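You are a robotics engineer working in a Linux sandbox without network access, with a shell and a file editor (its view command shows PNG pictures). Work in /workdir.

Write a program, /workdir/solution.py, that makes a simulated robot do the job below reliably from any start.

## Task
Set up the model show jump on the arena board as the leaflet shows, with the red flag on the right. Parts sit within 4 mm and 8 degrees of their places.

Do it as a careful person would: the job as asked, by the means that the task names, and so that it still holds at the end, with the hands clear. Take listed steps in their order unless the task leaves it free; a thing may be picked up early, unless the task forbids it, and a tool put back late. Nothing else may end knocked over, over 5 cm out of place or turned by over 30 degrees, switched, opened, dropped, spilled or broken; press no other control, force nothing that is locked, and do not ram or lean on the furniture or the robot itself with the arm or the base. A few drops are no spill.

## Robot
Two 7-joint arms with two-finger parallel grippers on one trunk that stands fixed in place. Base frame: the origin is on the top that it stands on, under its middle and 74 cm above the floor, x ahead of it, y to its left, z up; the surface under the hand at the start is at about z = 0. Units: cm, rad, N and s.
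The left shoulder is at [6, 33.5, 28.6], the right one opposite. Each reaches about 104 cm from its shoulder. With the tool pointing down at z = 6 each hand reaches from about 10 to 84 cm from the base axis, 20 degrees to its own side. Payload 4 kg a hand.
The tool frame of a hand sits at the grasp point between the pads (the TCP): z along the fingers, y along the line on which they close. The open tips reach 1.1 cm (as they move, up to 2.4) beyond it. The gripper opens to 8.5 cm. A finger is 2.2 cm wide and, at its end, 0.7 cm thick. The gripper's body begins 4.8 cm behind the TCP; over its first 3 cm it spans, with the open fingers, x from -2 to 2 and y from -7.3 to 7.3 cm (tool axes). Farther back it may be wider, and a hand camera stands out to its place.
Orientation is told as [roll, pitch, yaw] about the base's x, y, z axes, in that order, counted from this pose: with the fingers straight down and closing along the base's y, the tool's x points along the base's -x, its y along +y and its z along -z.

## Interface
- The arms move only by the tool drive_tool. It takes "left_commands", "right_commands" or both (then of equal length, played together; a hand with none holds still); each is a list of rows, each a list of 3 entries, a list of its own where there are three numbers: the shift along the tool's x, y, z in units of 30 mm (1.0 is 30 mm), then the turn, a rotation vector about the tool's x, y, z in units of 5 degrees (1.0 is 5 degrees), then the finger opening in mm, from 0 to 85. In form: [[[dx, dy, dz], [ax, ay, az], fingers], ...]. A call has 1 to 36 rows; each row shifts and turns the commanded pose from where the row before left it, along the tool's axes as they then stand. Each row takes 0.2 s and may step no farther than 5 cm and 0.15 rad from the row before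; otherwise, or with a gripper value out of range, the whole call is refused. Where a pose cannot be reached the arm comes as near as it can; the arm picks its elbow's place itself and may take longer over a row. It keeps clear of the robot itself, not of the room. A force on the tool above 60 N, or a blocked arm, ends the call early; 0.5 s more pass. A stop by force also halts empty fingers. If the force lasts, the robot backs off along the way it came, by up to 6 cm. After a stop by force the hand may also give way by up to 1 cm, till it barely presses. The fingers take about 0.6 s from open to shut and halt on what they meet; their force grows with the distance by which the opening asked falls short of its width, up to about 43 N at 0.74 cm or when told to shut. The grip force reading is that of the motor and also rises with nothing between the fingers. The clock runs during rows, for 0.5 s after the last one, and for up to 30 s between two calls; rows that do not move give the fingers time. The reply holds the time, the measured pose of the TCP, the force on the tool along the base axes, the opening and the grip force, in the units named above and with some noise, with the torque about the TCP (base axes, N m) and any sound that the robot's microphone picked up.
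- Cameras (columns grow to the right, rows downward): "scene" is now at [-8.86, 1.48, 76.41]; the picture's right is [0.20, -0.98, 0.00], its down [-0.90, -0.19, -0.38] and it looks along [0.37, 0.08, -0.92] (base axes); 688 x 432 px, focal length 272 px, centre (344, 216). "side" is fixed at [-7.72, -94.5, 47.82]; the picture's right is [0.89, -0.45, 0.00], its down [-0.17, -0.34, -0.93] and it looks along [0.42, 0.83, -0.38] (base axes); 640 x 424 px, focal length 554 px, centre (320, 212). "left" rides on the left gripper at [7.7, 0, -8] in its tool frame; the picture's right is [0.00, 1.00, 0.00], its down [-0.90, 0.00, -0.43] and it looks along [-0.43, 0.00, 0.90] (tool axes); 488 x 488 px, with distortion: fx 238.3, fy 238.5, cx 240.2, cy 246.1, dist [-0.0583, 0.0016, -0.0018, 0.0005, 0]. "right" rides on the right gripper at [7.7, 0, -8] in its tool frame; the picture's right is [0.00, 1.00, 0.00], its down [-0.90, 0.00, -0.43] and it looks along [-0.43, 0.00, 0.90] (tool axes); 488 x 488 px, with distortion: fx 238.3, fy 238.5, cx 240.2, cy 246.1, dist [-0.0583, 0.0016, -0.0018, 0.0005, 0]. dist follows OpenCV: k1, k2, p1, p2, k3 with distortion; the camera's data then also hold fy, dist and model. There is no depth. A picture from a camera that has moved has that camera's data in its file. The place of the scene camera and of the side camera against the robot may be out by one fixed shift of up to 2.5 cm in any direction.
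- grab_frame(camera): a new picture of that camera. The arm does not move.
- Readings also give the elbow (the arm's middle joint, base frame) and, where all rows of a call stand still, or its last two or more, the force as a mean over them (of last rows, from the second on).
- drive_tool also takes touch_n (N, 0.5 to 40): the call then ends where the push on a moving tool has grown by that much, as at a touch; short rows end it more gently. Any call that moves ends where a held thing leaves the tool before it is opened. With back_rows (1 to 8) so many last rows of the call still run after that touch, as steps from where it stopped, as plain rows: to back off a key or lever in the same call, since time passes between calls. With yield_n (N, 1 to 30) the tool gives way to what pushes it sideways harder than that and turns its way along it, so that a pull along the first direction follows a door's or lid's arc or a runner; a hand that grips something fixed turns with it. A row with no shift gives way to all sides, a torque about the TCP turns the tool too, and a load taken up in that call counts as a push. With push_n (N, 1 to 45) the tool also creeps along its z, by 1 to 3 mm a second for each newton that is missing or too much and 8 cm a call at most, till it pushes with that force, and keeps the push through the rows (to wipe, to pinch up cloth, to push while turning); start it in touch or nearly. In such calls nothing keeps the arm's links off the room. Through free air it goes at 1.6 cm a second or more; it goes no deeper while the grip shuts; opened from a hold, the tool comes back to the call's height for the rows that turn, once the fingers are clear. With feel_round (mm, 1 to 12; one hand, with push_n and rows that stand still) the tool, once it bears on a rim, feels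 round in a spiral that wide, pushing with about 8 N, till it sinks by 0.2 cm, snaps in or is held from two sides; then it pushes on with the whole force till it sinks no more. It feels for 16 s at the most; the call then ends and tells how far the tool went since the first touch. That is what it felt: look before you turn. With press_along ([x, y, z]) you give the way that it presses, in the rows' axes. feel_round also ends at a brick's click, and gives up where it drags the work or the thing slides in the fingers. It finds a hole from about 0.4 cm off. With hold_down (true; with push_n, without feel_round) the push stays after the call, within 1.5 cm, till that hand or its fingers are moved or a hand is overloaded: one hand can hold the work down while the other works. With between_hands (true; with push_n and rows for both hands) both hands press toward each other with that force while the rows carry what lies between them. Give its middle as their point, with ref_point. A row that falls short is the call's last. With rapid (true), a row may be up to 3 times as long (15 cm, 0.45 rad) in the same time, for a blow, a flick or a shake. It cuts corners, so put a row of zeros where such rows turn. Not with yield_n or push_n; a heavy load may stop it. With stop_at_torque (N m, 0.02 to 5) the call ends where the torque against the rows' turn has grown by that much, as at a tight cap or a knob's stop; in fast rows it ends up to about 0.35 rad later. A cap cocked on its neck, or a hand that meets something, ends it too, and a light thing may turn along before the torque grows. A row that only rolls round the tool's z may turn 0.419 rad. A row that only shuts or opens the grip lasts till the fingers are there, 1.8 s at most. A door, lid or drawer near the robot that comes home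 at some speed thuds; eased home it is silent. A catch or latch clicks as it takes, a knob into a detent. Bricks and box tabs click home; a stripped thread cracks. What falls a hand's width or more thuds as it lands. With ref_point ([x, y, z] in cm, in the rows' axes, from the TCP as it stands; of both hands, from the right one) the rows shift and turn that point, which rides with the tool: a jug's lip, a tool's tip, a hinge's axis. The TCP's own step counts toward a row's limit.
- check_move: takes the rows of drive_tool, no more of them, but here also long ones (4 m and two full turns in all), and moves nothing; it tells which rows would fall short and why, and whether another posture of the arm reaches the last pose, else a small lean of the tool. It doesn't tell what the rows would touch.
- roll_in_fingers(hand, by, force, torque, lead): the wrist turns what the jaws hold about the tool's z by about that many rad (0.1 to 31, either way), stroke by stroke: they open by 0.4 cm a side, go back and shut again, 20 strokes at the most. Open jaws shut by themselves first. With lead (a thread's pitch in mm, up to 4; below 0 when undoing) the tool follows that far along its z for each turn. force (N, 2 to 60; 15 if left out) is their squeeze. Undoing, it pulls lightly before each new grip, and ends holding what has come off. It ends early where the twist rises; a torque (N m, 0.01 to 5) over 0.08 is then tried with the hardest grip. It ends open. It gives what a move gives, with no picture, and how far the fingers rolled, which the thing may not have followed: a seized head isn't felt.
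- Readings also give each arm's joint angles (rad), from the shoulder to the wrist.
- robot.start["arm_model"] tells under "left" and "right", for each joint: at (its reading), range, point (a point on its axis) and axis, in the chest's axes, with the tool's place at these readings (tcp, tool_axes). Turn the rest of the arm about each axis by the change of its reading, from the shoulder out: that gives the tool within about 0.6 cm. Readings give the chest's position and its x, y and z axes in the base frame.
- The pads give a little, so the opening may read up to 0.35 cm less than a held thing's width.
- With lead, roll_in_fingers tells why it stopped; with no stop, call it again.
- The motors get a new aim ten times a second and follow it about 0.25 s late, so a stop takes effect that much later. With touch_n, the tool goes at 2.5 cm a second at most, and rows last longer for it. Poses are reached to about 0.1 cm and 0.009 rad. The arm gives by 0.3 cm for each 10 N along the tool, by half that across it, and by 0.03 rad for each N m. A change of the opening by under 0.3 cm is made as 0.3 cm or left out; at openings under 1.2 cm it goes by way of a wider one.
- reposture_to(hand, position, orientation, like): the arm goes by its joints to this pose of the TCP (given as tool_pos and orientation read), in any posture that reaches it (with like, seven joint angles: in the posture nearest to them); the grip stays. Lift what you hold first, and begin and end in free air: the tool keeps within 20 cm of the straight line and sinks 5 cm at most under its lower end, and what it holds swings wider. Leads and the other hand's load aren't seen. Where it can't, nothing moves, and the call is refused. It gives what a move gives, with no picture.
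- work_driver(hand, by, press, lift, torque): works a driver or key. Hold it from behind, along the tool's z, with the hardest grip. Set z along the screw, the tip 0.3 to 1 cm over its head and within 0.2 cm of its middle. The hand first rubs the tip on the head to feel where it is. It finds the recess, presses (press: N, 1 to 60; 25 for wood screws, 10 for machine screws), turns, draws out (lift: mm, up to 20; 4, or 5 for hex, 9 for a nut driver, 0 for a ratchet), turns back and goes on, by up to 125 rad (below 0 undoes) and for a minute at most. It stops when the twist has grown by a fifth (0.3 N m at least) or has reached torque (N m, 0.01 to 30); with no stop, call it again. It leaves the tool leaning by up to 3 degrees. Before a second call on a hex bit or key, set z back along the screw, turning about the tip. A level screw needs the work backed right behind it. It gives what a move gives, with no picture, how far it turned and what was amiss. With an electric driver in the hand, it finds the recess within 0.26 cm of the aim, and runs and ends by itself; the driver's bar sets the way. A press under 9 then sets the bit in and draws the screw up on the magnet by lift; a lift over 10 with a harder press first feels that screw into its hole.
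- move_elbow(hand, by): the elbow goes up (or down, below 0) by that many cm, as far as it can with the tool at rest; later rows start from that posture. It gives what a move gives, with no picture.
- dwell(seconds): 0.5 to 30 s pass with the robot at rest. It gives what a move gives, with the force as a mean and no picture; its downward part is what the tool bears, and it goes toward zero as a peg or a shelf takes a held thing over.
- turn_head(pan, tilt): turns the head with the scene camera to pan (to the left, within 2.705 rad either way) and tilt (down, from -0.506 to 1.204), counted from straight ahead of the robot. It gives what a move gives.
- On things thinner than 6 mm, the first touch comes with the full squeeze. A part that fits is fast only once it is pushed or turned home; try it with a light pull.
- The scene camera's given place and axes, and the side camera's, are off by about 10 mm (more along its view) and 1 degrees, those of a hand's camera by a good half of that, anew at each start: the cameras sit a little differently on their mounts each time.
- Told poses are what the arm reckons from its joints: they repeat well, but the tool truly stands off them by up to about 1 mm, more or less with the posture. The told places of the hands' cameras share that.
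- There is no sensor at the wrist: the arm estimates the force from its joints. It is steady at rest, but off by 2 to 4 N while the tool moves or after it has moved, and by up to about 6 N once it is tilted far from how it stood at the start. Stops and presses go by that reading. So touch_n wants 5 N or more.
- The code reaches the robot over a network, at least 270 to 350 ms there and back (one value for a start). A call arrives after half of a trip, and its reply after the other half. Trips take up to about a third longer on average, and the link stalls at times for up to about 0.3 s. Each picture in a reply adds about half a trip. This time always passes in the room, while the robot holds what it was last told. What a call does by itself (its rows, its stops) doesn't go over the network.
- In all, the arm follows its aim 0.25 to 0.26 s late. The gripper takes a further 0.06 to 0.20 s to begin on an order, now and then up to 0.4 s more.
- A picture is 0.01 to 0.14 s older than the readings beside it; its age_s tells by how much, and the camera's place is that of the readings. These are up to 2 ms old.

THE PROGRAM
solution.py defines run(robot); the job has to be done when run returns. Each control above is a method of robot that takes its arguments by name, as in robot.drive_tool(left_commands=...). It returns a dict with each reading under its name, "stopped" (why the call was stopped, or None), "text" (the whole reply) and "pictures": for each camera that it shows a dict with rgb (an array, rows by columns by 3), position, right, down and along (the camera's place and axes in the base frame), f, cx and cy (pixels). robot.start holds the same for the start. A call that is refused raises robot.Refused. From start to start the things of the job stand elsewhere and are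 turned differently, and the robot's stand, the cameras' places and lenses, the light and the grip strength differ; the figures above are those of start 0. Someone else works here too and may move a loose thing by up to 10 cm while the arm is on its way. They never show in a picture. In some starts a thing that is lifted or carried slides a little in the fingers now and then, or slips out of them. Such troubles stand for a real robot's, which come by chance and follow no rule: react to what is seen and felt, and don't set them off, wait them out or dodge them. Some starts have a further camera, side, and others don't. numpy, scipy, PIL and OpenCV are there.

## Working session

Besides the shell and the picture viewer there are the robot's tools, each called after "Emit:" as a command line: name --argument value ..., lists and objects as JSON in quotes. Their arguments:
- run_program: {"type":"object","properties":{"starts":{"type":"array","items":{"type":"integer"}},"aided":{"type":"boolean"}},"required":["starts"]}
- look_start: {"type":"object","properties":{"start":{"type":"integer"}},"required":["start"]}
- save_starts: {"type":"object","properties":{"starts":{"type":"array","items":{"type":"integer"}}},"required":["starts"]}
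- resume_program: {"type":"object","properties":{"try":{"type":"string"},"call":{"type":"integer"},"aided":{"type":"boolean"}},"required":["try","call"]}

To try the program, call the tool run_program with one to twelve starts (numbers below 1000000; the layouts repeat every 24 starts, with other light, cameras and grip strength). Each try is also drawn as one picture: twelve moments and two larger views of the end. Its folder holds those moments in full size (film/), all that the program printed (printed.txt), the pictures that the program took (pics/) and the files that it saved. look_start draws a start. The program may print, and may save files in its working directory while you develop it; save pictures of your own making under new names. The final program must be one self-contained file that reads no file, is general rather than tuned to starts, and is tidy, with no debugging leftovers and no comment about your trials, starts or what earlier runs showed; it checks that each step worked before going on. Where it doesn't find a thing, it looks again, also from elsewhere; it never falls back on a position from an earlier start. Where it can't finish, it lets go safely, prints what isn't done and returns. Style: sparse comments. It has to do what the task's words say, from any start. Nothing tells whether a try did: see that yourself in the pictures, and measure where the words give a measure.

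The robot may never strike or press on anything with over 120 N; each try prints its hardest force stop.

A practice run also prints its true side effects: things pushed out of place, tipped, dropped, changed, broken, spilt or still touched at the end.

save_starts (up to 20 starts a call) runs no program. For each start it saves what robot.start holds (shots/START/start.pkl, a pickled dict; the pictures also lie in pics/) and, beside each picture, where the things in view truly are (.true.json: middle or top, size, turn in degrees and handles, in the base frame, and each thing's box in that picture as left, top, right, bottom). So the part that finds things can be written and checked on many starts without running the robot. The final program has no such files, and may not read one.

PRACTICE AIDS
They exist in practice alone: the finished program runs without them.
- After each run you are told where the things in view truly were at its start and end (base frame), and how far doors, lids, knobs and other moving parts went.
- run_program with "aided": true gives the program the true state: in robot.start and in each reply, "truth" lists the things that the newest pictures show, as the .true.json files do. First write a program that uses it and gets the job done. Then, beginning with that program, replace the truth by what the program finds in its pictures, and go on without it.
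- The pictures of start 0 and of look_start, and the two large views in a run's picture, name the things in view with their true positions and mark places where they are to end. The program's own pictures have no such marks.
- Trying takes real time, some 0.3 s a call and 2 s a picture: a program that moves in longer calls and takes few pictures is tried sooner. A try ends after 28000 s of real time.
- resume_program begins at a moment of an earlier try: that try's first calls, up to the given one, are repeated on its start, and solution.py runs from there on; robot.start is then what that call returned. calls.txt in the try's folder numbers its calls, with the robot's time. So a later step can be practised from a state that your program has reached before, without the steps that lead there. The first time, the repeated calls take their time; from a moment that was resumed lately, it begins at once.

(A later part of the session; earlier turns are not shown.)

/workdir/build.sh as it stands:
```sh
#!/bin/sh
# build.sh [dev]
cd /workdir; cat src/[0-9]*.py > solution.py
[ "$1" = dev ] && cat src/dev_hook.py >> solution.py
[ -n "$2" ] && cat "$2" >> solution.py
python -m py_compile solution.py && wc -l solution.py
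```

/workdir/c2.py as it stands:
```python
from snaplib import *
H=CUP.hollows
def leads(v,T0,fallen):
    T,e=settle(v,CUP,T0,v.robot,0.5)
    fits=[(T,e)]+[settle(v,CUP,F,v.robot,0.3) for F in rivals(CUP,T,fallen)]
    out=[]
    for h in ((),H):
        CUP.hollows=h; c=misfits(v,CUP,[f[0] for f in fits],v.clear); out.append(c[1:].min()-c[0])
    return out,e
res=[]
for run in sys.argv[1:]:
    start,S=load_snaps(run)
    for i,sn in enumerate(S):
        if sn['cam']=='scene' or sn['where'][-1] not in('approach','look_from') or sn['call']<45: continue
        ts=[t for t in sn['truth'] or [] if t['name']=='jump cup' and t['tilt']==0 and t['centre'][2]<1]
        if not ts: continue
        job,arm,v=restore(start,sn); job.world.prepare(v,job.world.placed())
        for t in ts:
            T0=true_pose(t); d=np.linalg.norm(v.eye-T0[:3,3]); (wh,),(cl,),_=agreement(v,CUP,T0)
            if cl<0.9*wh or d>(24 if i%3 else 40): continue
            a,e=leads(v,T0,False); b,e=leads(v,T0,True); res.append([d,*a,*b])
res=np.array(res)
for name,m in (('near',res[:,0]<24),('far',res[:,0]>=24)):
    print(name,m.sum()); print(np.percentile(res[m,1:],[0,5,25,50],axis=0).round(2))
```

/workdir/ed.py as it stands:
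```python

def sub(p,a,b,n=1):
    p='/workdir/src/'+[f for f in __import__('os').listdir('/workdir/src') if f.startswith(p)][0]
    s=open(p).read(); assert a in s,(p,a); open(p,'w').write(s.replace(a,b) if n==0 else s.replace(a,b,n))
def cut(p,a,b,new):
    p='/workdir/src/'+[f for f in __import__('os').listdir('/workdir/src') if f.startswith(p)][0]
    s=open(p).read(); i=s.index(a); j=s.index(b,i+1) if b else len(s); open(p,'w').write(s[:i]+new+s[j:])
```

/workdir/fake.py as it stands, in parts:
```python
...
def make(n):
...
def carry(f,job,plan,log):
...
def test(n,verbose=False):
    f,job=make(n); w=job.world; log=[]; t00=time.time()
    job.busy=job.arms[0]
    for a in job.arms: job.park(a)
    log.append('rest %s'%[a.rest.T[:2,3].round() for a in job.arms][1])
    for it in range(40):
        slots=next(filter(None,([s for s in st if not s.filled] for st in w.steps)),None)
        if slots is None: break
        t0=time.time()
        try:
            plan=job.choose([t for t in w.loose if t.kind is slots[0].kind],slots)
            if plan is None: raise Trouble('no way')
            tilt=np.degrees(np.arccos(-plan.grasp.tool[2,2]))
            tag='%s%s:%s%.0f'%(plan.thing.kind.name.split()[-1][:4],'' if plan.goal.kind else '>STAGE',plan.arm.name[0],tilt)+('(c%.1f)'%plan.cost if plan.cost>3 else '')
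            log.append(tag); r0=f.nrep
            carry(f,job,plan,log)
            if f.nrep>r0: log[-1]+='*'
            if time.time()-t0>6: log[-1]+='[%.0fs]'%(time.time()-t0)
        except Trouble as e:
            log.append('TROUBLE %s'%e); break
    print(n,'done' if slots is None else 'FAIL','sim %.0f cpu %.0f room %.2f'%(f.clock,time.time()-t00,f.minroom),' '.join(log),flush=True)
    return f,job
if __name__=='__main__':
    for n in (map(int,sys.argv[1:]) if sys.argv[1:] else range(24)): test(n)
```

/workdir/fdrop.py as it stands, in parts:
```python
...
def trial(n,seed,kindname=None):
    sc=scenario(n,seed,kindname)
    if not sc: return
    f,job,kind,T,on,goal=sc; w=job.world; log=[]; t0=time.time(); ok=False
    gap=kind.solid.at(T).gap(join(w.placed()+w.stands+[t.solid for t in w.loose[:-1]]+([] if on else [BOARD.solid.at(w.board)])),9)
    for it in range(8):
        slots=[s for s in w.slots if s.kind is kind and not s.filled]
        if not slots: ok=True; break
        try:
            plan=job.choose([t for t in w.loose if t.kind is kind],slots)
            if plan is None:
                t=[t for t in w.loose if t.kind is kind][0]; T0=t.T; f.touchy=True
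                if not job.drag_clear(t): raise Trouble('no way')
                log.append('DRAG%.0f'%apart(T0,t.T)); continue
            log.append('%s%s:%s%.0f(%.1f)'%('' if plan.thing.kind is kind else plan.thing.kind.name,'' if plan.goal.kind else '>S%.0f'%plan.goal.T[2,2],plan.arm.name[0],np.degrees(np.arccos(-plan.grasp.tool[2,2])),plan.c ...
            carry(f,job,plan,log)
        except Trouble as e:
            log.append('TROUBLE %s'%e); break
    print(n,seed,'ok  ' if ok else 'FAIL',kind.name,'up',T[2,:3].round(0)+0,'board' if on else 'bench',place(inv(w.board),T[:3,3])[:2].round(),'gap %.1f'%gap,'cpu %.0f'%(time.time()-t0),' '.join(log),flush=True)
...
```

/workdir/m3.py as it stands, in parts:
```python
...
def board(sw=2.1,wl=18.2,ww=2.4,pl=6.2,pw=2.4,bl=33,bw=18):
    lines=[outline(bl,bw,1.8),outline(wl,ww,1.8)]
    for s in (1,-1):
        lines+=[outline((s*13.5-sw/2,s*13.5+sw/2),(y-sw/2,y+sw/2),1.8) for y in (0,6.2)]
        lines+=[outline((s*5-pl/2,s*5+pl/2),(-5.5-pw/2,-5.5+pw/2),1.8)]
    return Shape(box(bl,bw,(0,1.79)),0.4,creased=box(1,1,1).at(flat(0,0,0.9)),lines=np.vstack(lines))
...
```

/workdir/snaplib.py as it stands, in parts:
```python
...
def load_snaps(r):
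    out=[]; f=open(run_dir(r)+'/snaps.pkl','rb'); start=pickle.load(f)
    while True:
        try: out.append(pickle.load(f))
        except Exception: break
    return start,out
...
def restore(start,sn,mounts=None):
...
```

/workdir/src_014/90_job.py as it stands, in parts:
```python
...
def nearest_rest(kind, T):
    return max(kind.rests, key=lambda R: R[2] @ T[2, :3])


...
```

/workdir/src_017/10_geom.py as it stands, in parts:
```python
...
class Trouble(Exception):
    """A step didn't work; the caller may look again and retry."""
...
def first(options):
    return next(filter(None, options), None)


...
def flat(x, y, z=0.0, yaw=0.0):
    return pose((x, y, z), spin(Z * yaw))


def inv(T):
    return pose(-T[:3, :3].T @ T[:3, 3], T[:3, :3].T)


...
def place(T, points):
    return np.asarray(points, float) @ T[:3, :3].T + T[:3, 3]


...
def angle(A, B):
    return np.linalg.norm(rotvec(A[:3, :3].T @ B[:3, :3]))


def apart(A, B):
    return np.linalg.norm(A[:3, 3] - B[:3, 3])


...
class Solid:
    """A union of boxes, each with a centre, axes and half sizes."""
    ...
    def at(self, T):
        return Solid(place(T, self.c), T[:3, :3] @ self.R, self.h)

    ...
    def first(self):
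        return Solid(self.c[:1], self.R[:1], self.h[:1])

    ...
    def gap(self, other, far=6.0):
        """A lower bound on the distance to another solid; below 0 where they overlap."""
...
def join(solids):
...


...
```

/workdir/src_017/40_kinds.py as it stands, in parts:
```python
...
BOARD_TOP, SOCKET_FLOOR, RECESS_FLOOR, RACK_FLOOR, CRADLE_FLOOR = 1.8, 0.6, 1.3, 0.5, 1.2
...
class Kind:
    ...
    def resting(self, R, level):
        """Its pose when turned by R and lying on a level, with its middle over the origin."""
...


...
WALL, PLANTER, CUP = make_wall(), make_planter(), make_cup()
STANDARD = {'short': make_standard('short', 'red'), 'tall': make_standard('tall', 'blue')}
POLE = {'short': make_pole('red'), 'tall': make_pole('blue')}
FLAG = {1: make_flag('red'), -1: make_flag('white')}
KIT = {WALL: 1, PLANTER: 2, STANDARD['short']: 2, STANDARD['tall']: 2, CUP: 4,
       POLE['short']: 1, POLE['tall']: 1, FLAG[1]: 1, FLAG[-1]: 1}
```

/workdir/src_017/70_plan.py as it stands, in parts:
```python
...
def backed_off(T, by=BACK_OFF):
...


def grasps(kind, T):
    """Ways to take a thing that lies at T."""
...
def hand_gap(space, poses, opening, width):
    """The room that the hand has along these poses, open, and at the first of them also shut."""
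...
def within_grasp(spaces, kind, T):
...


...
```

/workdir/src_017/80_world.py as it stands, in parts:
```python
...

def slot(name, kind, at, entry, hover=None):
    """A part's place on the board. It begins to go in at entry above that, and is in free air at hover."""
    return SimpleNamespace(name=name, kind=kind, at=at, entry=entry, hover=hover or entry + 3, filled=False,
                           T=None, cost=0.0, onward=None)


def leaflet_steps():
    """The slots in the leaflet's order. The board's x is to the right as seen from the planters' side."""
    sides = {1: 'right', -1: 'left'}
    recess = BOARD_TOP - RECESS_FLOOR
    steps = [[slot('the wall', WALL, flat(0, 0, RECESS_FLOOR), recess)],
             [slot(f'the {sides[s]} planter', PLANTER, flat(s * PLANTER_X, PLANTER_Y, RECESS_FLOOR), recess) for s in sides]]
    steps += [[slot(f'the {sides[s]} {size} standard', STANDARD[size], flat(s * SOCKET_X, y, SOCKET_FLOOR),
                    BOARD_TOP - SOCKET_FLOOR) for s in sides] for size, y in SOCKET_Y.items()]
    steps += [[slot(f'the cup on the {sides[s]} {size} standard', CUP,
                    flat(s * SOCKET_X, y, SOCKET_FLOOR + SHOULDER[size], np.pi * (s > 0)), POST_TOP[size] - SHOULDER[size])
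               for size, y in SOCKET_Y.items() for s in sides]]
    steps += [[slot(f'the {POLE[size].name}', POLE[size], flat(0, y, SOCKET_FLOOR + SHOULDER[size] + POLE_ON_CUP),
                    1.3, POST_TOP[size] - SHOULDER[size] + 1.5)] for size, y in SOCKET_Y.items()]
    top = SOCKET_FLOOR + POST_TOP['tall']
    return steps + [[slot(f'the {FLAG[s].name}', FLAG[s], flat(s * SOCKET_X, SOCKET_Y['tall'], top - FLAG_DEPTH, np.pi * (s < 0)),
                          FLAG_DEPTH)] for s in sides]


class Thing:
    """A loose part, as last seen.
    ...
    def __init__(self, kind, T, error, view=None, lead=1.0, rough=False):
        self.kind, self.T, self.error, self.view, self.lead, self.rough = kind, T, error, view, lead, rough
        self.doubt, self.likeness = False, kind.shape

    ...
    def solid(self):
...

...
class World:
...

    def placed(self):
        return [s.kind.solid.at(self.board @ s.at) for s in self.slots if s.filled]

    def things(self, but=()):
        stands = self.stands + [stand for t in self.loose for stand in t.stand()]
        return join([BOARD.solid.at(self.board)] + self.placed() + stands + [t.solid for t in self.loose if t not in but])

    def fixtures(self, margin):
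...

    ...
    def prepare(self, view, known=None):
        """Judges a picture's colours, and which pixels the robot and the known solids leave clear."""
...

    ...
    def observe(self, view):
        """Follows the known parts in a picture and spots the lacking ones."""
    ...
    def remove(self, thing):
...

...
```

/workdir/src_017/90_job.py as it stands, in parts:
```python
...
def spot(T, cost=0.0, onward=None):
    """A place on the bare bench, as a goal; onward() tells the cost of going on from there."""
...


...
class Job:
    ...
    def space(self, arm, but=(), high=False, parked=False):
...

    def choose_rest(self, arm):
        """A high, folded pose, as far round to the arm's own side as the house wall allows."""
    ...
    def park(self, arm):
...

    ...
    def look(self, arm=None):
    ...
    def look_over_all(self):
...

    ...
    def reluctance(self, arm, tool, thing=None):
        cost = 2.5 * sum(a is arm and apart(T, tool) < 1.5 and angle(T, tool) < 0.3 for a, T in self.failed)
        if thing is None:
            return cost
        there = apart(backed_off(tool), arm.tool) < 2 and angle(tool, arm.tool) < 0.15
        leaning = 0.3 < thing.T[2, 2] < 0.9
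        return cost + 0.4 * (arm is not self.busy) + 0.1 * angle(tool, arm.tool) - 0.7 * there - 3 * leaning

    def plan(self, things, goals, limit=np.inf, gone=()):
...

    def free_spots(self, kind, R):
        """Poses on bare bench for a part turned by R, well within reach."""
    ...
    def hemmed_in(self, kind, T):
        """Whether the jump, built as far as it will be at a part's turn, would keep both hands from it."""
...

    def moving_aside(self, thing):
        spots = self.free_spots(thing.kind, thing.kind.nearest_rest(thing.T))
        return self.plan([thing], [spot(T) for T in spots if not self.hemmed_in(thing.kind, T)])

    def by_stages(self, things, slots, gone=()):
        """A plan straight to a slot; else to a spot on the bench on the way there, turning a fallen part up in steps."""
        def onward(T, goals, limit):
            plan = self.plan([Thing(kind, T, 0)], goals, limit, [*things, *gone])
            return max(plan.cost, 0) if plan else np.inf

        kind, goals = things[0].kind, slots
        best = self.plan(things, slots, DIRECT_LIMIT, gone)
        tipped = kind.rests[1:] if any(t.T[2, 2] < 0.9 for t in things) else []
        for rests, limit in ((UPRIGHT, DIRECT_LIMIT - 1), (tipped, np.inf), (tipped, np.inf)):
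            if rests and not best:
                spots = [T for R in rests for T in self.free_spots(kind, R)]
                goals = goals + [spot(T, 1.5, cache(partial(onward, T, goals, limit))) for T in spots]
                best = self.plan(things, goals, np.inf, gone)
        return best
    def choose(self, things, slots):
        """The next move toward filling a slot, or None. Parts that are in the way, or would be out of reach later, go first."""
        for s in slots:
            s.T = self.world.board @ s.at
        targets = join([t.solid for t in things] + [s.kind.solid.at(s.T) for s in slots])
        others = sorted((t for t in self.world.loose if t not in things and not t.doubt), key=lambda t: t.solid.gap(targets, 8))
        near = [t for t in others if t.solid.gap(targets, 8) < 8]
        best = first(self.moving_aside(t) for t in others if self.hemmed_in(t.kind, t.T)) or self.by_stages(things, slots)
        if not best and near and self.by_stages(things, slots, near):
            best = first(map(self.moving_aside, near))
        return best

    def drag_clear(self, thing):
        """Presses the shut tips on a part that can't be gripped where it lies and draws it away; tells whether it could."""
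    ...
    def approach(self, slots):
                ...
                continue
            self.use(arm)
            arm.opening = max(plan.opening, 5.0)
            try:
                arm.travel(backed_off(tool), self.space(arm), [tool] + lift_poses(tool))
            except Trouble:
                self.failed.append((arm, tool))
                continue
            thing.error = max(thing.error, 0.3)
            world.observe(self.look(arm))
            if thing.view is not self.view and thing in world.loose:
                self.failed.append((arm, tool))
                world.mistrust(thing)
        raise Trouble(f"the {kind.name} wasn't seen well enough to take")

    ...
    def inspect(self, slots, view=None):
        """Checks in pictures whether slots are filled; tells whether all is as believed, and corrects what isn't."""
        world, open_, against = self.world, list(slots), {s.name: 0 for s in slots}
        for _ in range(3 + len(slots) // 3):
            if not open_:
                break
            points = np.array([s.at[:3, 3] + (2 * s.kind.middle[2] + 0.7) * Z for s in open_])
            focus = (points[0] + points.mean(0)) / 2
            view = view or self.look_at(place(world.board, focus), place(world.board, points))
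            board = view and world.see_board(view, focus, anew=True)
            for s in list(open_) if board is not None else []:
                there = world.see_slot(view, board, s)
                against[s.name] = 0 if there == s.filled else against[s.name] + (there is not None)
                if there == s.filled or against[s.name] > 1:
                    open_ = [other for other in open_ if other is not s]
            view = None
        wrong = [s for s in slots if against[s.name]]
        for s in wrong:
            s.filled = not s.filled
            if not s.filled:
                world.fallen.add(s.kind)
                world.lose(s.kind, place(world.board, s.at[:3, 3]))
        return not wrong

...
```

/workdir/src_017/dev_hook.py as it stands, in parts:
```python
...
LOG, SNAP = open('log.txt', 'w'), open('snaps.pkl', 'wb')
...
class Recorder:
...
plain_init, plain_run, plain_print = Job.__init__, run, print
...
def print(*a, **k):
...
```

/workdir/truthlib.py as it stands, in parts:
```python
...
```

```bash
cd /workdir && export OMP_NUM_THREADS=1 && (timeout 500 python c2.py runs/021_start1 runs/021_start9 runs/021_start13 runs/021_start14 runs/021_start18 runs/021_start19 > v/c2.txt 2>&1 &) ; cp src/55_tumble.py /tmp/55_now.py; timeout 560 python c4.py runs/024_start59 runs/024_start65 runs/024_start68 runs/023_start56 | cut -c1-170; cat v/c2.txt
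```

```text
ok  024_start59 19 planter [ 27.5 -20.    1.6] tilt 0 x [0.5 0.9 0. ] z [ 0. -0.  1.] ([27.5, -20.1, 1.6], 0) e 0.89 lead 1.00
ok  024_start59 67 cup [42.5 -0.6  0.8] tilt 180 x [ 0.  1. -0.] z [ 0. -0. -1.] ([42.5, -0.6, 0.8], 180) e 0.95 lead 0.38
ok  024_start59 74 cup [ 32.  -11.    0.8] tilt 180 x [ 0.9  0.4 -0. ] z [ 0. -0. -1.] ([32.0, -11.1, 0.8], 180) e 0.91 lead 0.32
ok  024_start59 86 cup [ 37.2 -35.    0.8] tilt 0 x [ 0.6 -0.8  0. ] z [-0.  0.  1.] ([37.2, -35.0, 0.8], 0) e 0.89 lead 1.00
ok  024_start59 99 cup [ 18.1 -13.9   1.1] tilt 90 x [ 0.7 -0.7 -0. ] z [-0.7 -0.7 -0. ] ([18.1, -13.9, 1.1], 90) e 0.86 lead 0.32
ok  024_start59 107 cup [  9.9 -10.1   1.1] tilt 90 x [-0.  1. -0.] z [1. 0. 0.] ([9.9, -10.2, 1.1], 90) e 0.86 lead 0.47
ok  024_start59 120 cup [18.1 -6.   2.1] tilt 90 x [-0. -0. -1.] z [-1.  0.  0.] ([18.1, -6.0, 2.2], 90) e 0.86 lead 0.31
ok  024_start59 127 cup [ 10.1 -10.    2.1] tilt 90 x [ 0. -0. -1.] z [1. 0. 0.] ([10.1, -10.0, 2.2], 90) e 0.75 lead 0.21
ok  024_start59 155 red flag [43.7  9.4  2.8] tilt 90 x [-0.9  0.3 -0. ] z [ 0.3  0.9 -0. ] ([43.8, 9.4, 2.9], 90) e 0.94 lead 0.83
BAD 024_start59 164 red flag [43.6  7.1  3.6] tilt 6 x [-0.7 -0.7  0.1] z [-0.   0.1  1. ] ([44.0, 9.6, 2.9], 90) e 0.35 lead 0.04
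ok  024_start59 171 red flag [ 14. -14.   1.] tilt 90 x [-0.  1. -0.] z [ 1.  0. -0.] ([14.0, -14.1, 1.1], 90) e 0.94 lead 1.00
ok  024_start59 186 white flag [28.9  8.4  4.8] tilt 0 x [-1.  -0.2 -0. ] z [-0.  0.  1.] ([28.9, 8.4, 4.8], 0) e 0.86 lead 0.77
ok  024_start65 25 planter [ 30.6 -16.1   1.6] tilt 0 x [ 1.  -0.3 -0. ] z [0. 0. 1.] ([30.6, -16.1, 1.6], 0) e 0.92 lead 1.00
ok  024_start65 50 tall standard [38.  56.8  8.6] tilt 0 x [-1.  -0.1 -0. ] z [-0.  0.  1.] ([38.0, 56.8, 8.6], 0) e 0.84 lead 1.00
ok  024_start65 69 cup [41.6  5.   0.8] tilt 180 x [ 0.3 -1.   0. ] z [ 0. -0. -1.] ([41.5, 5.0, 0.8], 180) e 0.84 lead 0.26
ok  024_start65 77 cup [31.8 -4.3  0.8] tilt 180 x [-0.3  1.  -0. ] z [ 0. -0. -1.] ([31.8, -4.3, 0.8], 180) e 0.91 lead 0.32
ok  024_start65 97 cup [ 34.1 -26.1   2.1] tilt 90 x [ 0.  0. -1.] z [-0.7  0.7  0. ] ([34.0, -26.1, 2.2], 90) e 0.83 lead 0.34
ok  024_start65 110 cup [-2.  14.   2.1] tilt 90 x [ 0.  0. -1.] z [1. 0. 0.] ([-2.0, 14.0, 2.2], 90) e 0.82 lead 0.32
ok  024_start68 20 planter [44.1  5.   1.7] tilt 0 x [1.  0.3 0. ] z [-0. -0.  1.] ([44.0, 5.0, 1.6], 0) e 0.83 lead 1.00
ok  024_start68 88 cup [ 23.6 -11.2   0.8] tilt 180 x [ 0.7  0.7 -0. ] z [-0. -0. -1.] ([23.6, -11.3, 0.8], 180) e 0.84 lead 0.48
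ok  024_start68 94 cup [  9.6 -10.6   0.8] tilt 0 x [-0.1  1.   0. ] z [-0. -0.  1.] ([9.6, -10.7, 0.8], 0) e 0.76 lead 0.82
ok  024_start68 120 cup [ 50.  -14.    1.1] tilt 90 x [-1.  0.  0.] z [0. 1. 0.] ([50.0, -14.0, 1.1], 90) e 0.80 lead 0.42
ok  024_start68 147 red flag [40.7 34.6  1. ] tilt 90 x [0.2 1.  0. ] z [-1.   0.2  0. ] ([40.8, 34.5, 1.1], 90) e 0.90 lead 1.00
ok  024_start68 154 red flag [42. -6.  1.] tilt 90 x [ 0.7 -0.7  0. ] z [0.7 0.7 0. ] ([42.0, -6.0, 1.1], 90) e 0.93 lead 1.00
BAD 024_start68 168 white flag [23.1  0.1  1.2] tilt 70 x [-1.  -0.1  0. ] z [-0.1  0.9  0.3] ([23.4, -0.7, 1.1], 90) e 0.48 lead 0.01
ok  023_start56 22 planter [37.2  6.3  1.1] tilt 90 x [ 0.9 -0.4 -0. ] z [-0.4 -0.9 -0. ] ([37.3, 6.3, 1.1], 90) e 0.86 lead 0.74
ok  023_start56 37 planter [37.6  7.   1.1] tilt 90 x [ 0.9 -0.4 -0. ] z [-0.4 -0.9  0. ] ([37.6, 7.0, 1.1], 90) e 0.92 lead 0.78
ok  023_start56 41 planter [39.   7.   1.1] tilt 90 x [ 0.9 -0.4  0. ] z [-0.4 -0.9  0. ] ([38.9, 6.9, 1.1], 90) e 0.88 lead 0.80
ok  023_start56 73 tall standard [41.1 29.3  8.9] tilt 18 x [ 1. -0. -0.] z [-0.  -0.3  1. ] ([41.1, 29.2, 8.8], 18) e 0.82 lead 1.00
ok  023_start56 93 cup [ 53.6 -12.4   1. ] tilt 90 x [ 0.9 -0.5  0. ] z [-0.5 -0.9  0. ] ([53.5, -12.4, 1.1], 90) e 0.75 lead 0.25
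ok  023_start56 99 cup [ 36.4 -34.2   0.9] tilt 0 x [ 1.   0.2 -0. ] z [0. 0. 1.] ([36.3, -34.4, 0.8], 0) e 0.78 lead 1.00
ok  023_start56 127 cup [38.  -6.   1.1] tilt 90 x [-0.7  0.7  0. ] z [0.7 0.7 0. ] ([38.0, -6.1, 1.1], 90) e 0.82 lead 0.24
ok  023_start56 140 cup [42.1 10.   1.1] tilt 90 x [ 1. -0.  0.] z [-0. -1.  0.] ([42.1, 9.9, 1.1], 90) e 0.79 lead 0.28
ok  023_start56 149 cup [38.1 -6.1  1.1] tilt 90 x [-0.7  0.7  0. ] z [0.7 0.7 0. ] ([38.0, -6.2, 1.1], 90) e 0.86 lead 0.42
ok  023_start56 160 cup [42.   9.9  1. ] tilt 90 x [1. 0. 0.] z [ 0. -1.  0.] ([42.0, 9.8, 1.1], 90) e 0.82 lead 0.30
ok  023_start56 188 cup [38.1 -6.1  1.1] tilt 90 x [ 0.7 -0.7  0. ] z [-0.7 -0.7  0. ] ([38.0, -6.1, 1.1], 90) e 0.82 lead 0.48
ok  023_start56 195 cup [42.  10.1  1. ] tilt 90 x [-1. -0.  0.] z [-0.  1.  0.] ([42.0, 9.9, 1.1], 90) e 0.81 lead 0.35
near 33
[[ 0.24  0.13 -0.05  0.01]
 [ 0.29  0.25 -0.03  0.07]
 [ 0.4   0.48  0.08  0.22]
 [ 0.56  0.75  0.28  0.39]]
far 1
[[0.69 0.94 0.53 0.85]
 [0.69 0.94 0.53 0.85]
 [0.69 0.94 0.53 0.85]
 [0.69 0.94 0.53 0.85]]
```

```bash
cd /workdir && export OMP_NUM_THREADS=1 && python - <<'E'
from ed import *
cut('80', "def slot(name", "def leaflet_steps", '''class Slot:
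    """A part's place on the board. It begins to go in at entry above that, and is in free air at hover."""

    def __init__(self, name, kind, at, entry, hover=None):
        self.name, self.kind, self.at, self.entry, self.hover = name, kind, at, entry, hover or entry + 3
        self.filled, self.T, self.cost, self.onward = False, None, 0.0, None


''')
sub('80', "[slot(", "[Slot(", 0)
sub('80', """    def placed(self):
        return [s.kind.solid.at(self.board @ s.at) for s in self.slots if s.filled]
""", """    def placed(self, but=()):
        return [s.kind.solid.at(self.board @ s.at) for s in self.slots if s.filled and s not in but]
""")
sub('80', "+ self.placed() + stands +", "+ self.placed(but) + stands +")
sub('80', "self.doubt, self.likeness = False, kind.shape", "self.doubt, self.likeness, self.slot = False, kind.shape, None")
sub('90', """        cost = 2.5 * sum(a is arm and apart(T, tool) < 1.5 and angle(T, tool) < 0.3 for a, T in self.failed)
""", """        failures = sum(a is arm and apart(T, tool) < 1.5 and angle(T, tool) < 0.3 for a, T in self.failed)
        cost = 2.5 * failures if failures < 3 else np.inf
""")
sub('90', """    def moving_aside(self, thing):
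        spots = self.free_spots(thing.kind, thing.kind.nearest_rest(thing.T))
        return self.plan([thing], [spot(T) for T in spots if not self.hemmed_in(thing.kind, T)])
""", """    def moving_aside(self, thing):
        spots = self.free_spots(thing.kind, thing.kind.nearest_rest(thing.T))
        return self.plan([thing], [spot(T) for T in spots if not self.hemmed_in(thing.kind, T)], gone=[thing.slot])

    def uncovering(self, thing):
        \"\"\"A plan to lift a part off the jump again, where that is what keeps the hands from a fallen one.\"\"\"
        def within_reach(gone):
            return within_grasp([self.space(arm, [thing, *gone], parked=True) for arm in self.arms], thing.kind, thing.T)

        gone = [s for s in self.world.slots if s.filled and s.kind in (PLANTER, *POLE.values(), *FLAG.values())]
        for s in gone if within_reach(gone) else []:
            others = [other for other in gone if other is not s]
            if not within_reach(others):
                part = Thing(s.kind, self.world.board @ s.at, 0.3)
                part.slot = s
                return self.moving_aside(part)
            gone = others
""")
sub('90', """        best = first(self.moving_aside(t) for t in others if self.hemmed_in(t.kind, t.T)) or self.by_stages(things, slots)
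        if not best and near and self.by_stages(things, slots, near):
            best = first(map(self.moving_aside, near))
        return best
""", """        best = first(self.moving_aside(t) or self.uncovering(t) for t in others if self.hemmed_in(t.kind, t.T))
        best = best or self.by_stages(things, slots)
        if not best and near and self.by_stages(things, slots, near):
            best = first(map(self.moving_aside, near))
        return best or first(map(self.uncovering, things))
""")
sub('90', """            thing.error = max(thing.error, 0.3)
            world.observe(self.look(arm))
""", """            if thing.slot:
                thing.slot.filled, thing.slot = False, None
                world.loose.append(thing)
                return plan
            thing.error = max(thing.error, 0.3)
            world.observe(self.look(arm))
""")
E
grep -n "open_\b" src/90_job.py; grep -n " is not s\| is not place_" src/*.py
```

```text
550:        world, open_, against = self.world, list(slots), {s.name: 0 for s in slots}
552:            if not open_:
554:            points = np.array([s.at[:3, 3] + (2 * s.kind.middle[2] + 0.7) * Z for s in open_])
558:            for s in list(open_) if board is not None else []:
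562:                    open_ = [other for other in open_ if other is not s]
src/80_world.py:233:        others = join([view.robot] + [s.kind.solid.at(board @ s.at) for s in self.slots if s.filled and s is not place_])
src/90_job.py:112:        options.sort(key=lambda v: v.cost + 0.3 * (v.arm is not self.busy) - 2 * v.shows.sum() / most + self.rng.uniform(0, 0.2))
src/90_job.py:214:            return (0.5 * v.cost + 0.5 * (v.arm is not self.busy) + 0.1 * angle(v.T, v.arm.tool)
src/90_job.py:263:        return cost + 0.4 * (arm is not self.busy) + 0.1 * angle(tool, arm.tool) - 0.7 * there - 3 * leaning
src/90_job.py:307:            others = [other for other in gone if other is not s]
src/90_job.py:399:            if thing.view is not self.view and thing in world.loose:
src/90_job.py:562:                    open_ = [other for other in open_ if other is not s]
```

```bash
cd /workdir && export OMP_NUM_THREADS=1 && python - <<'E'
from ed import *
sub('90', "        return best or first(map(self.uncovering, things))\n", "        return best\n")
sub('90', """            if plan is None:
                if any(map(self.drag_clear, things)):
                    continue
                for thing in things:
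""", """            if plan is None and any(map(self.drag_clear, things)):
                continue
            plan = plan or first(map(self.uncovering, things))
            if plan is None:
                for thing in things:
""")
sub('90', "{s.name: 0 for s in slots}", "dict.fromkeys(slots, 0)")
sub('90', "against[s.name]", "against[s]", 0)
sub('90', "                    open_ = [other for other in open_ if other is not s]\n", "                    open_.remove(s)\n")
E
./build.sh; cat > fdrop2.py <<'E'
"""Planner test: a part lies somewhere on the board; with uncovering."""
from fake import *
def scenario(n,seed,kindname):
    rng=np.random.default_rng(1000*n+seed); f,job=make(n); w=job.world; job.busy=job.arms[0]
    for a in job.arms: job.park(a)
    cand=[i for i,s in enumerate(w.slots) if i>2 and (kindname is None or kindname in s.kind.name)]
    i=int(rng.choice(cand)); kind=w.slots[i].kind
    for s in w.slots[:i]:
        s.filled=True; ts=[t for t in w.loose if t.kind is s.kind]
        if ts: w.remove(ts[0])
    ts=[t for t in w.loose if t.kind is kind]
    if not ts: return None
    for s in w.slots[i+1:]:
        if s.kind is kind and len(ts)>1: s.filled=True; w.remove(ts.pop())
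    w.remove(ts[0])
    for _ in range(2000):
        p=place(w.board,[rng.uniform(-15.5,15.5),rng.uniform(-8,8),0]); R=kind.rests[rng.integers(len(kind.rests))]
        if kind in STANDARD.values(): R=kind.rests[1]
        T=flat(p[0],p[1],0,rng.uniform(0,6.3))@kind.resting(R,BOARD_TOP+0.02)
        if kind.solid.at(T).gap(w.things()+w.fixtures(0)+job.arms[0].kin.base+job.arms[1].kin.base,1)>=0: break
    else: return None
    w.loose.append(Thing(kind,T,0.1)); return f,job,kind,T,i
def trial(n,seed,kindname=None):
    sc=scenario(n,seed,kindname)
    if not sc: return
    f,job,kind,T,i=sc; w=job.world; log=[]; t0=time.time(); ok=False
    for it in range(12):
        slots=first([s for s in step if not s.filled] for step in w.steps)
        if not slots or w.slots.index(slots[0])>i and slots[0].kind is not kind: ok=True; break
        try:
            things=[t for t in w.loose if t.kind is slots[0].kind]
            plan=job.choose(things,slots)
            if plan is None:
                t=things[0]; T0=t.T
                if job.drag_clear(t): log.append('DRAG%.0f'%apart(T0,t.T)); continue
                plan=first(map(job.uncovering,things))
            if plan is None: raise Trouble('no way')
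            log.append('%s%s%s:%s%.0f'%('OFF-' if plan.thing.slot else '','' if plan.thing.kind is kind else plan.thing.kind.name,'' if plan.goal.kind else '>S%.0f'%plan.goal.T[2,2],plan.arm.name[0],np.degrees(np.arccos(-plan.grasp.tool[2,2]))))
            if plan.thing.slot: plan.thing.slot.filled=False; w.loose.append(plan.thing)
            carry(f,job,plan,log)
        except Trouble as e:
            log.append('TROUBLE %s'%e); break
    print(n,seed,'ok  ' if ok else 'FAIL',kind.name,'up',T[2,:3].round(0)+0,place(inv(w.board),place(T,kind.middle))[:2].round(),'cpu %.0f'%(time.time()-t0),' '.join(log),flush=True)
if __name__=='__main__':
    seeds=range(int(sys.argv[1]),int(sys.argv[2])); kn=sys.argv[3] if len(sys.argv)>3 else None
    for seed in seeds:
        for n in range(24): trial(n,seed,kn)
E
(timeout 1500 python fdrop2.py 0 2 flag > v/d1.txt 2>&1 &); (timeout 1500 python fdrop2.py 0 2 > v/d2.txt 2>&1 &) ; sleep 560; cat v/d1.txt v/d2.txt
```

```text
2386 solution.py
0 0 FAIL white flag up [1. 0. 0.] [1. 7.] cpu 65 OFF-blue pole>S1:l0 blue pole:l0 OFF-blue pole>S1:l0 blue pole:l0 OFF-blue pole>S1:l0 blue pole:l0 OFF-blue pole>S1:l0 blue pole:l0 OFF-blue pole>S1:l0 blue pole:l0 OFF-blue pole>S1:l0 blue pole:l0
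1 0 FAIL red flag up [ 0. -1.  0.] [ 1. -5.] cpu 6 TROUBLE no way
2 0 ok   red flag up [-1.  0.  0.] [ 1. -7.] cpu 2 >S1:l24 :l0
3 0 ok   white flag up [1. 0. 0.] [10. -7.] cpu 20 >S0:l12 >S1:l53 :l12
4 0 ok   white flag up [ 0. -1.  0.] [13. -4.] cpu 17 >S0:r12 >S1:l53 :l0
5 0 ok   red flag up [0. 0. 1.] [-4.  5.] cpu 11 OFF-blue pole>S1:l0 >S1:l0 blue pole:l0 :l0
6 0 FAIL white flag up [0. 0. 1.] [-6. -3.] cpu 6 TROUBLE no way
7 0 ok   white flag up [ 0. -1.  0.] [10.  7.] cpu 13 >S0:l24 >S1:l53 :l0
8 0 ok   red flag up [1. 0. 0.] [10. -7.] cpu 17 >S0:l12 >S1:l53 :l0
9 0 FAIL white flag up [1. 0. 0.] [-11.   1.] cpu 6 TROUBLE no way
10 0 FAIL red flag up [0. 0. 1.] [-10.   5.] cpu 2 TROUBLE no way
11 0 ok   white flag up [1. 0. 0.] [14. -7.] cpu 1 :l37
12 0 FAIL red flag up [1. 0. 0.] [9. 5.] cpu 6 TROUBLE no way
13 0 FAIL white flag up [-1.  0.  0.] [7. 4.] cpu 5 TROUBLE no way
14 0 ok   white flag up [1. 0. 0.] [2. 6.] cpu 9 OFF-blue pole>S1:l12 >S0:r0 blue pole:r0 :r53
15 0 ok   red flag up [0. 0. 1.] [-2.  4.] cpu 3 :l45
16 0 ok   red flag up [ 0. -1.  0.] [5. 5.] cpu 40 OFF-red pole>S1:l0 OFF-blue pole>S1:r0 >S0:r12 red pole:l0 blue pole:r0 >S0:r12 :l37
17 0 FAIL red flag up [-1.  0.  0.] [10.  3.] cpu 5 TROUBLE no way
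18 0 FAIL red flag up [0. 1. 0.] [-9.  2.] cpu 4 TROUBLE no way
19 0 ok   red flag up [-1.  0.  0.] [12. -6.] cpu 3 >S0:l0 :l12
20 0 ok   white flag up [ 0. -1.  0.] [12. -8.] cpu 13 >S0:l0 :l53
21 0 ok   white flag up [0. 1. 0.] [14.  4.] cpu 6 >S0:r37 :r37
22 0 FAIL red flag up [1. 0. 0.] [-11.  -4.] cpu 4 TROUBLE no way
23 0 FAIL red flag up [1. 0. 0.] [15.  4.] cpu 5 TROUBLE no way
0 1 ok   red flag up [ 0. -1.  0.] [14. -6.] cpu 10 >S0:r0 :r37
1 1 FAIL white flag up [1. 0. 0.] [-15.  -5.] cpu 5 TROUBLE no way
2 1 FAIL red flag up [ 0. -1.  0.] [-9. -0.] cpu 4 TROUBLE no way
3 1 ok   red flag up [-1.  0.  0.] [10.  5.] cpu 10 DRAG3 >S0:l24 :r37
4 1 FAIL white flag up [1. 0. 0.] [6. 6.] cpu 3 TROUBLE no way
5 1 ok   red flag up [-1.  0.  0.] [-0.  8.] cpu 9 OFF-blue pole>S1:l0 >S0:l12 blue pole:l0 :l12
6 1 FAIL white flag up [0. 0. 1.] [12.  2.] cpu 4 TROUBLE no way
7 1 ok   white flag up [0. 0. 1.] [12. -7.] cpu 0 :l12
8 1 ok   red flag up [ 0. -1.  0.] [-1.  7.] cpu 16 OFF-blue pole>S1:l0 >S0:l24 blue pole:l0 :l53
9 1 FAIL red flag up [1. 0. 0.] [10. -5.] cpu 8 TROUBLE no way
10 1 ok   red flag up [0. 0. 1.] [5. 5.] cpu 23 OFF-red pole>S1:l0 OFF-blue pole>S1:l0 >S1:l0 red pole:l0 blue pole:l0 :l0
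11 1 ok   white flag up [-1.  0.  0.] [-2.  5.] cpu 10 OFF-blue pole>S1:l0 >S0:r12 blue pole:r0 :l12
12 1 ok   white flag up [0. 1. 0.] [11. -3.] cpu 8 >S0:l12 :r37
13 1 FAIL white flag up [0. 0. 1.] [15.  1.] cpu 2 TROUBLE no way
14 1 ok   white flag up [1. 0. 0.] [-11.  -7.] cpu 9 >S0:l24 :r53
15 1 ok   red flag up [-1.  0.  0.] [-7.  5.] cpu 14 OFF-blue pole>S1:l0 >S0:l45 blue pole:l0 :l24
16 1 FAIL red flag up [-1.  0.  0.] [6. 3.] cpu 11 TROUBLE no way
17 1 ok   red flag up [1. 0. 0.] [13. -5.] cpu 11 >S0:l0 :r37
18 1 ok   white flag up [0. 1. 0.] [-10.  -5.] cpu 9 DRAG3 >S0:r24 :r37
19 1 ok   red flag up [ 0. -1.  0.] [-5.  6.] cpu 20 OFF-blue pole>S1:l0 >S0:r12 blue pole:r0 >S0:r24 :l37
0 0 FAIL red flag up [1. 0. 0.] [1. 7.] cpu 66 OFF-blue pole>S1:l0 blue pole:l0 OFF-blue pole>S1:l0 blue pole:l0 OFF-blue pole>S1:l0 blue pole:l0 OFF-blue pole>S1:l0 blue pole:l0 OFF-blue pole>S1:l0 blue pole:l0 OFF-blue pole>S1:l0 blue pole:l0
1 0 ok   tall standard up [0. 1. 0.] [-2.  5.] cpu 19 >S0:l0 :l37
2 0 ok   tall standard up [0. 1. 0.] [11.  7.] cpu 1 :l37
3 0 ok   blue pole up [0. 0. 1.] [12.  4.] cpu 10 :l24
4 0 ok   red flag up [ 0. -1.  0.] [13. -4.] cpu 8 >S0:r12 :r37
5 0 ok   cup up [0. 0. 1.] [-4.  5.] cpu 5 >S1:l0 :l0
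6 0 ok   blue pole up [0. 0. 1.] [-13.  -8.] cpu 1 :r0
7 0 FAIL blue pole up [0. 0. 1.] [-2. -2.] cpu 17 TROUBLE no way
8 0 ok   short standard up [0. 1. 0.] [5. 6.] cpu 22 >S0:l0 :l37
9 0 FAIL cup up [1. 0. 0.] [-11.   1.] cpu 8 TROUBLE no way
10 0 ok   short standard up [0. 1. 0.] [-10.   5.] cpu 20 >S0:l0 :l37
11 0 ok   blue pole up [0. 0. 1.] [14. -7.] cpu 1 :l0
12 0 ok   short standard up [0. 1. 0.] [9. 5.] cpu 20 >S0:l0 :r37
13 0 FAIL red flag up [-1.  0.  0.] [7. 4.] cpu 5 TROUBLE no way
14 0 ok   cup up [1. 0. 0.] [2. 6.] cpu 20 >S0:r0 :r45
15 0 FAIL short standard up [0. 1. 0.] [15.  6.] cpu 9 red flag>S1:l37 >S1:l45 TROUBLE no clear way for the left arm
16 0 ok   cup up [ 0. -1.  0.] [5. 5.] cpu 12 >S0:l24 :r45
17 0 ok   tall standard up [0. 1. 0.] [10.  3.] cpu 23 >S0:l12 :l37
18 0 ok   short standard up [0. 1. 0.] [10.  3.] cpu 24 >S0:l0 :l37
19 0 ok   cup up [1. 0. 0.] [12. -6.] cpu 1 :l45
20 0 ok   blue pole up [0. 0. 1.] [ 9. -7.] cpu 1 :l12
21 0 FAIL cup up [-1.  0.  0.] [13.  4.] cpu 7 TROUBLE no way
22 0 ok   tall standard up [0. 1. 0.] [3. 8.] cpu 2 :l37
23 0 ok   tall standard up [0. 1. 0.] [-14.   7.] cpu 24 >S0:l0 :l37
0 1 ok   cup up [-1.  0.  0.] [14. -6.] cpu 23 >S0:l12 >S1:l53 :l0
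1 1 FAIL red flag up [1. 0. 0.] [-15.  -5.] cpu 5 TROUBLE no way
2 1 ok   short standard up [0. 1. 0.] [11.  1.] cpu 28 >S0:l12 :l37
3 1 ok   tall standard up [0. 1. 0.] [-15.   7.] cpu 26 >S0:r0 :l37
4 1 FAIL white flag up [1. 0. 0.] [6. 6.] cpu 3 TROUBLE no way
5 1 ok   short standard up [0. 1. 0.] [-12.   5.] cpu 1 :l37
6 1 FAIL white flag up [0. 0. 1.] [12.  2.] cpu 4 TROUBLE no way
7 1 ok   white flag up [0. 0. 1.] [12. -7.] cpu 0 :l12
8 1 ok   tall standard up [0. 1. 0.] [-1.  7.] cpu 4 >S1:l45 :l0
9 1 ok   tall standard up [0. 1. 0.] [14. -7.] cpu 18 >S0:r0 :l37
10 1 FAIL cup up [1. 0. 0.] [ 4. -3.] cpu 16 TROUBLE no way
```

```bash
cd /workdir && export OMP_NUM_THREADS=1 && pkill -f fdrop2.py; cat > k3.py <<'E'
from snaplib import *
start,sn=load_snaps('/workdir/runs/024_start59')
for i in (163,195):
    job,arm,v=restore(start,sn[i]); w=job.world
    j=max(k for k in range(i) if sn[k]['cam']=='scene'); _,_,ov=restore(start,sn[j]); w.prepare(ov); job.overview=ov
    print(i,sn[i]['call'],[(t.kind.name,place(inv(w.board),t.middle).round(2),t.T[2,:3].round(1)) for t in w.loose])
    t0=time.time(); p=job.uncovering(w.loose[-1]); print(p and (p.thing.kind.name,p.arm.name,p.cost),time.time()-t0)
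    th=w.loose[-1]
    gone=[s for s in w.slots if s.filled and s.kind in (PLANTER,*POLE.values(),*FLAG.values())]
    for g in (gone,w.slots):
        sp=[job.space(a,[th,*g],parked=True) for a in job.arms]
        print(within_grasp(sp,th.kind,th.T), max(hand_gap(sp[0],[backed_off(x.tool,b) for b in (0,1.5,3.5,6,8.5)],x.width+0.8,x.width) for x in grasps(th.kind,th.T)))
E
python k3.py
```

```text
163 524 [('white flag', array([ 12.29, -28.23,   3.  ]), array([-0., -0.,  1.])), ('red flag', array([11.19, -3.59,  2.84]), array([-0.,  1., -0.]))]
None 3.0766117572784424
True 0.9088838774662468
True 1
195 620 [('white flag', array([-3.69, -2.33,  4.8 ]), array([-0., -0.,  1.]))]
('planter', 'right', np.float64(0.754215001671655)) 3.260446786880493
True 0.30818885831040554
True 1
```

```bash
cd /workdir && export OMP_NUM_THREADS=1 && python - <<'E'
from ed import *
sub('80', "self.filled, self.T, self.cost, self.onward = False, None, 0.0, None", "self.filled, self.lifts, self.T, self.cost, self.onward = False, 0, None, 0.0, None")
sub('90', "if s.filled and s.kind in (PLANTER,", "if s.filled and s.lifts < 2 and s.kind in (PLANTER,")
sub('90', """                thing.slot.filled, thing.slot = False, None
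""", """                thing.slot.lifts += 1
                thing.slot.filled, thing.slot = False, None
""")
E
sed -n '618,622p' runs/024_start59/calls.txt | cut -c1-120; sed -n '377,381p' runs/024_start65/calls.txt | cut -c1-120
cat > src/dev_resume.py <<'E'


# ---- development only: goes on from a recorded state
MAX_CLOCK = 4500
RESUME = ('/workdir/runs/024_start59/snaps.pkl', 195)
def run(robot):
    f = open(RESUME[0], 'rb'); start = pickle.load(f)
    for _ in range(RESUME[1] + 1): sn = pickle.load(f)
    pickle.dump(start, SNAP)
    rec = Recorder(robot); rec.start = dict(start, **{k: v for k, v in robot.start.items() if k != 'pictures'})
    KINDS = {k.name: k for k in KIT}
    def survey(job):
        w = job.world
        w.board, w.house, w.leaflet, w.unseen = sn['board'], sn['house'], sn['leaflet'], sn['unseen']; w.stands = [Solid(*s) for s in sn['stands']]
        w.loose = [Thing(KINDS[k], T, e, lead=l, rough=r) for (k, T, e, d), l, r in zip(sn['loose'], sn['leads'], sn['rough'])]
        for s in w.slots: s.filled = s.name in sn['filled']
        w.fallen = {KINDS[k] for k in sn['fallen']}; job.scene_mount = sn['scene_mount']; job.margin = sn['margin']
        for a in job.arms:
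            d = sn['arms'][a.name]
            for k in ('aim', 'opening', 'mount'): setattr(a, k, d[k])
            job.choose_rest(a)
            if sn['busy'] == a.name: job.busy = a
        job.look_over_all()
    Job.survey = survey
    plain_run(rec)
E
./build.sh dev src/dev_resume.py
```

```text
618 1960.6 s drive_tool
619 1964.0 s drive_tool
620 1964.3 s grab_frame
621 1975.5 s drive_tool
622 1978.8 s drive_tool
377 1061.3 s drive_tool
378 1064.5 s drive_tool
379 1064.8 s grab_frame
380 1083.1 s drive_tool
381 1085.9 s drive_tool
2491 solution.py
```

Emit:
resume_program --try "024_start59" --call 620 --aided true

```text
start 59: the program ran to its end; ended at 2278 s after 119 calls; force stops 0; side effects: none; picture: runs/025_start59/film.png
truly, at the start (base frame, cm): arena board middle [32.1, 11.3, 0.9], turned 9.0 degrees; short standard middle [44.7, 46.8, 6.6], turned -101.0 degrees; jump cup middle [25.2, -6.7, 0.8], turned 164.0 degrees; short standard middle [42.6, 35.8, 6.6], turned -101.0 degrees; jump cup middle [43.1, -27.4, 0.8], turned -50.0 degrees; red striped pole middle [22.2, 42.0, 1.8], turned -78.0 degrees; tall standard middle [45.8, 52.3, 8.6], turned -101.0 degrees; jump cup middle [31.5, -10.6, 0.8], turned 25.0 degrees; tall standard middle [43.7, 41.3, 8.6], turned -101.0 degrees; jump cup middle [39.4, -5.0, 0.8], turned 30.0 degrees; blue striped pole middle [27.1, 43.0, 1.8], turned -78.0 degrees; brick wall middle [20.7, -25.9, 2.5], turned -100.0 degrees; flower planter middle [27.9, -20.6, 1.6], turned -122.0 degrees; white flag middle [48.6, -14.7, 3.0], turned 123.0 degrees; flower planter middle [39.0, -16.4, 1.6], turned 176.0 degrees; red flag middle [41.5, -11.2, 3.0], turned 35.0 degrees
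truly, at the end (base frame, cm): arena board middle [32.3, 11.3, 0.9], turned 9.0 degrees; short standard middle [19.0, 9.2, 6.7], turned -81.0 degrees; jump cup middle [19.1, 15.5, 11.9], turned 9.0 degrees; short standard middle [45.7, 13.4, 6.7], turned -81.0 degrees; jump cup middle [20.0, 9.3, 8.9], turned 9.0 degrees; red striped pole middle [32.3, 11.3, 9.1], turned -171.0 degrees; tall standard middle [18.0, 15.3, 8.7], turned 99.0 degrees; jump cup middle [44.6, 13.3, 8.9], turned -171.0 degrees; tall standard middle [44.7, 19.6, 8.7], turned -81.0 degrees; jump cup middle [43.6, 19.4, 11.9], turned -171.0 degrees; blue striped pole middle [31.4, 17.4, 12.1], turned -171.0 degrees; brick wall middle [32.3, 11.3, 3.8], turned 9.0 degrees; flower planter middle [28.3, 5.2, 2.9], turned 9.0 degrees; white flag middle [17.1, 15.2, 18.4], turned -172.0 degrees; flower planter middle [38.1, 6.6, 2.9], turned -171.0 degrees; red flag middle [45.6, 19.8, 18.4], turned 9.0 degrees
Trying again: the fingers missed the planter.
Trying again: the planter didn't come to rest over its place.
The jump is set up.
```

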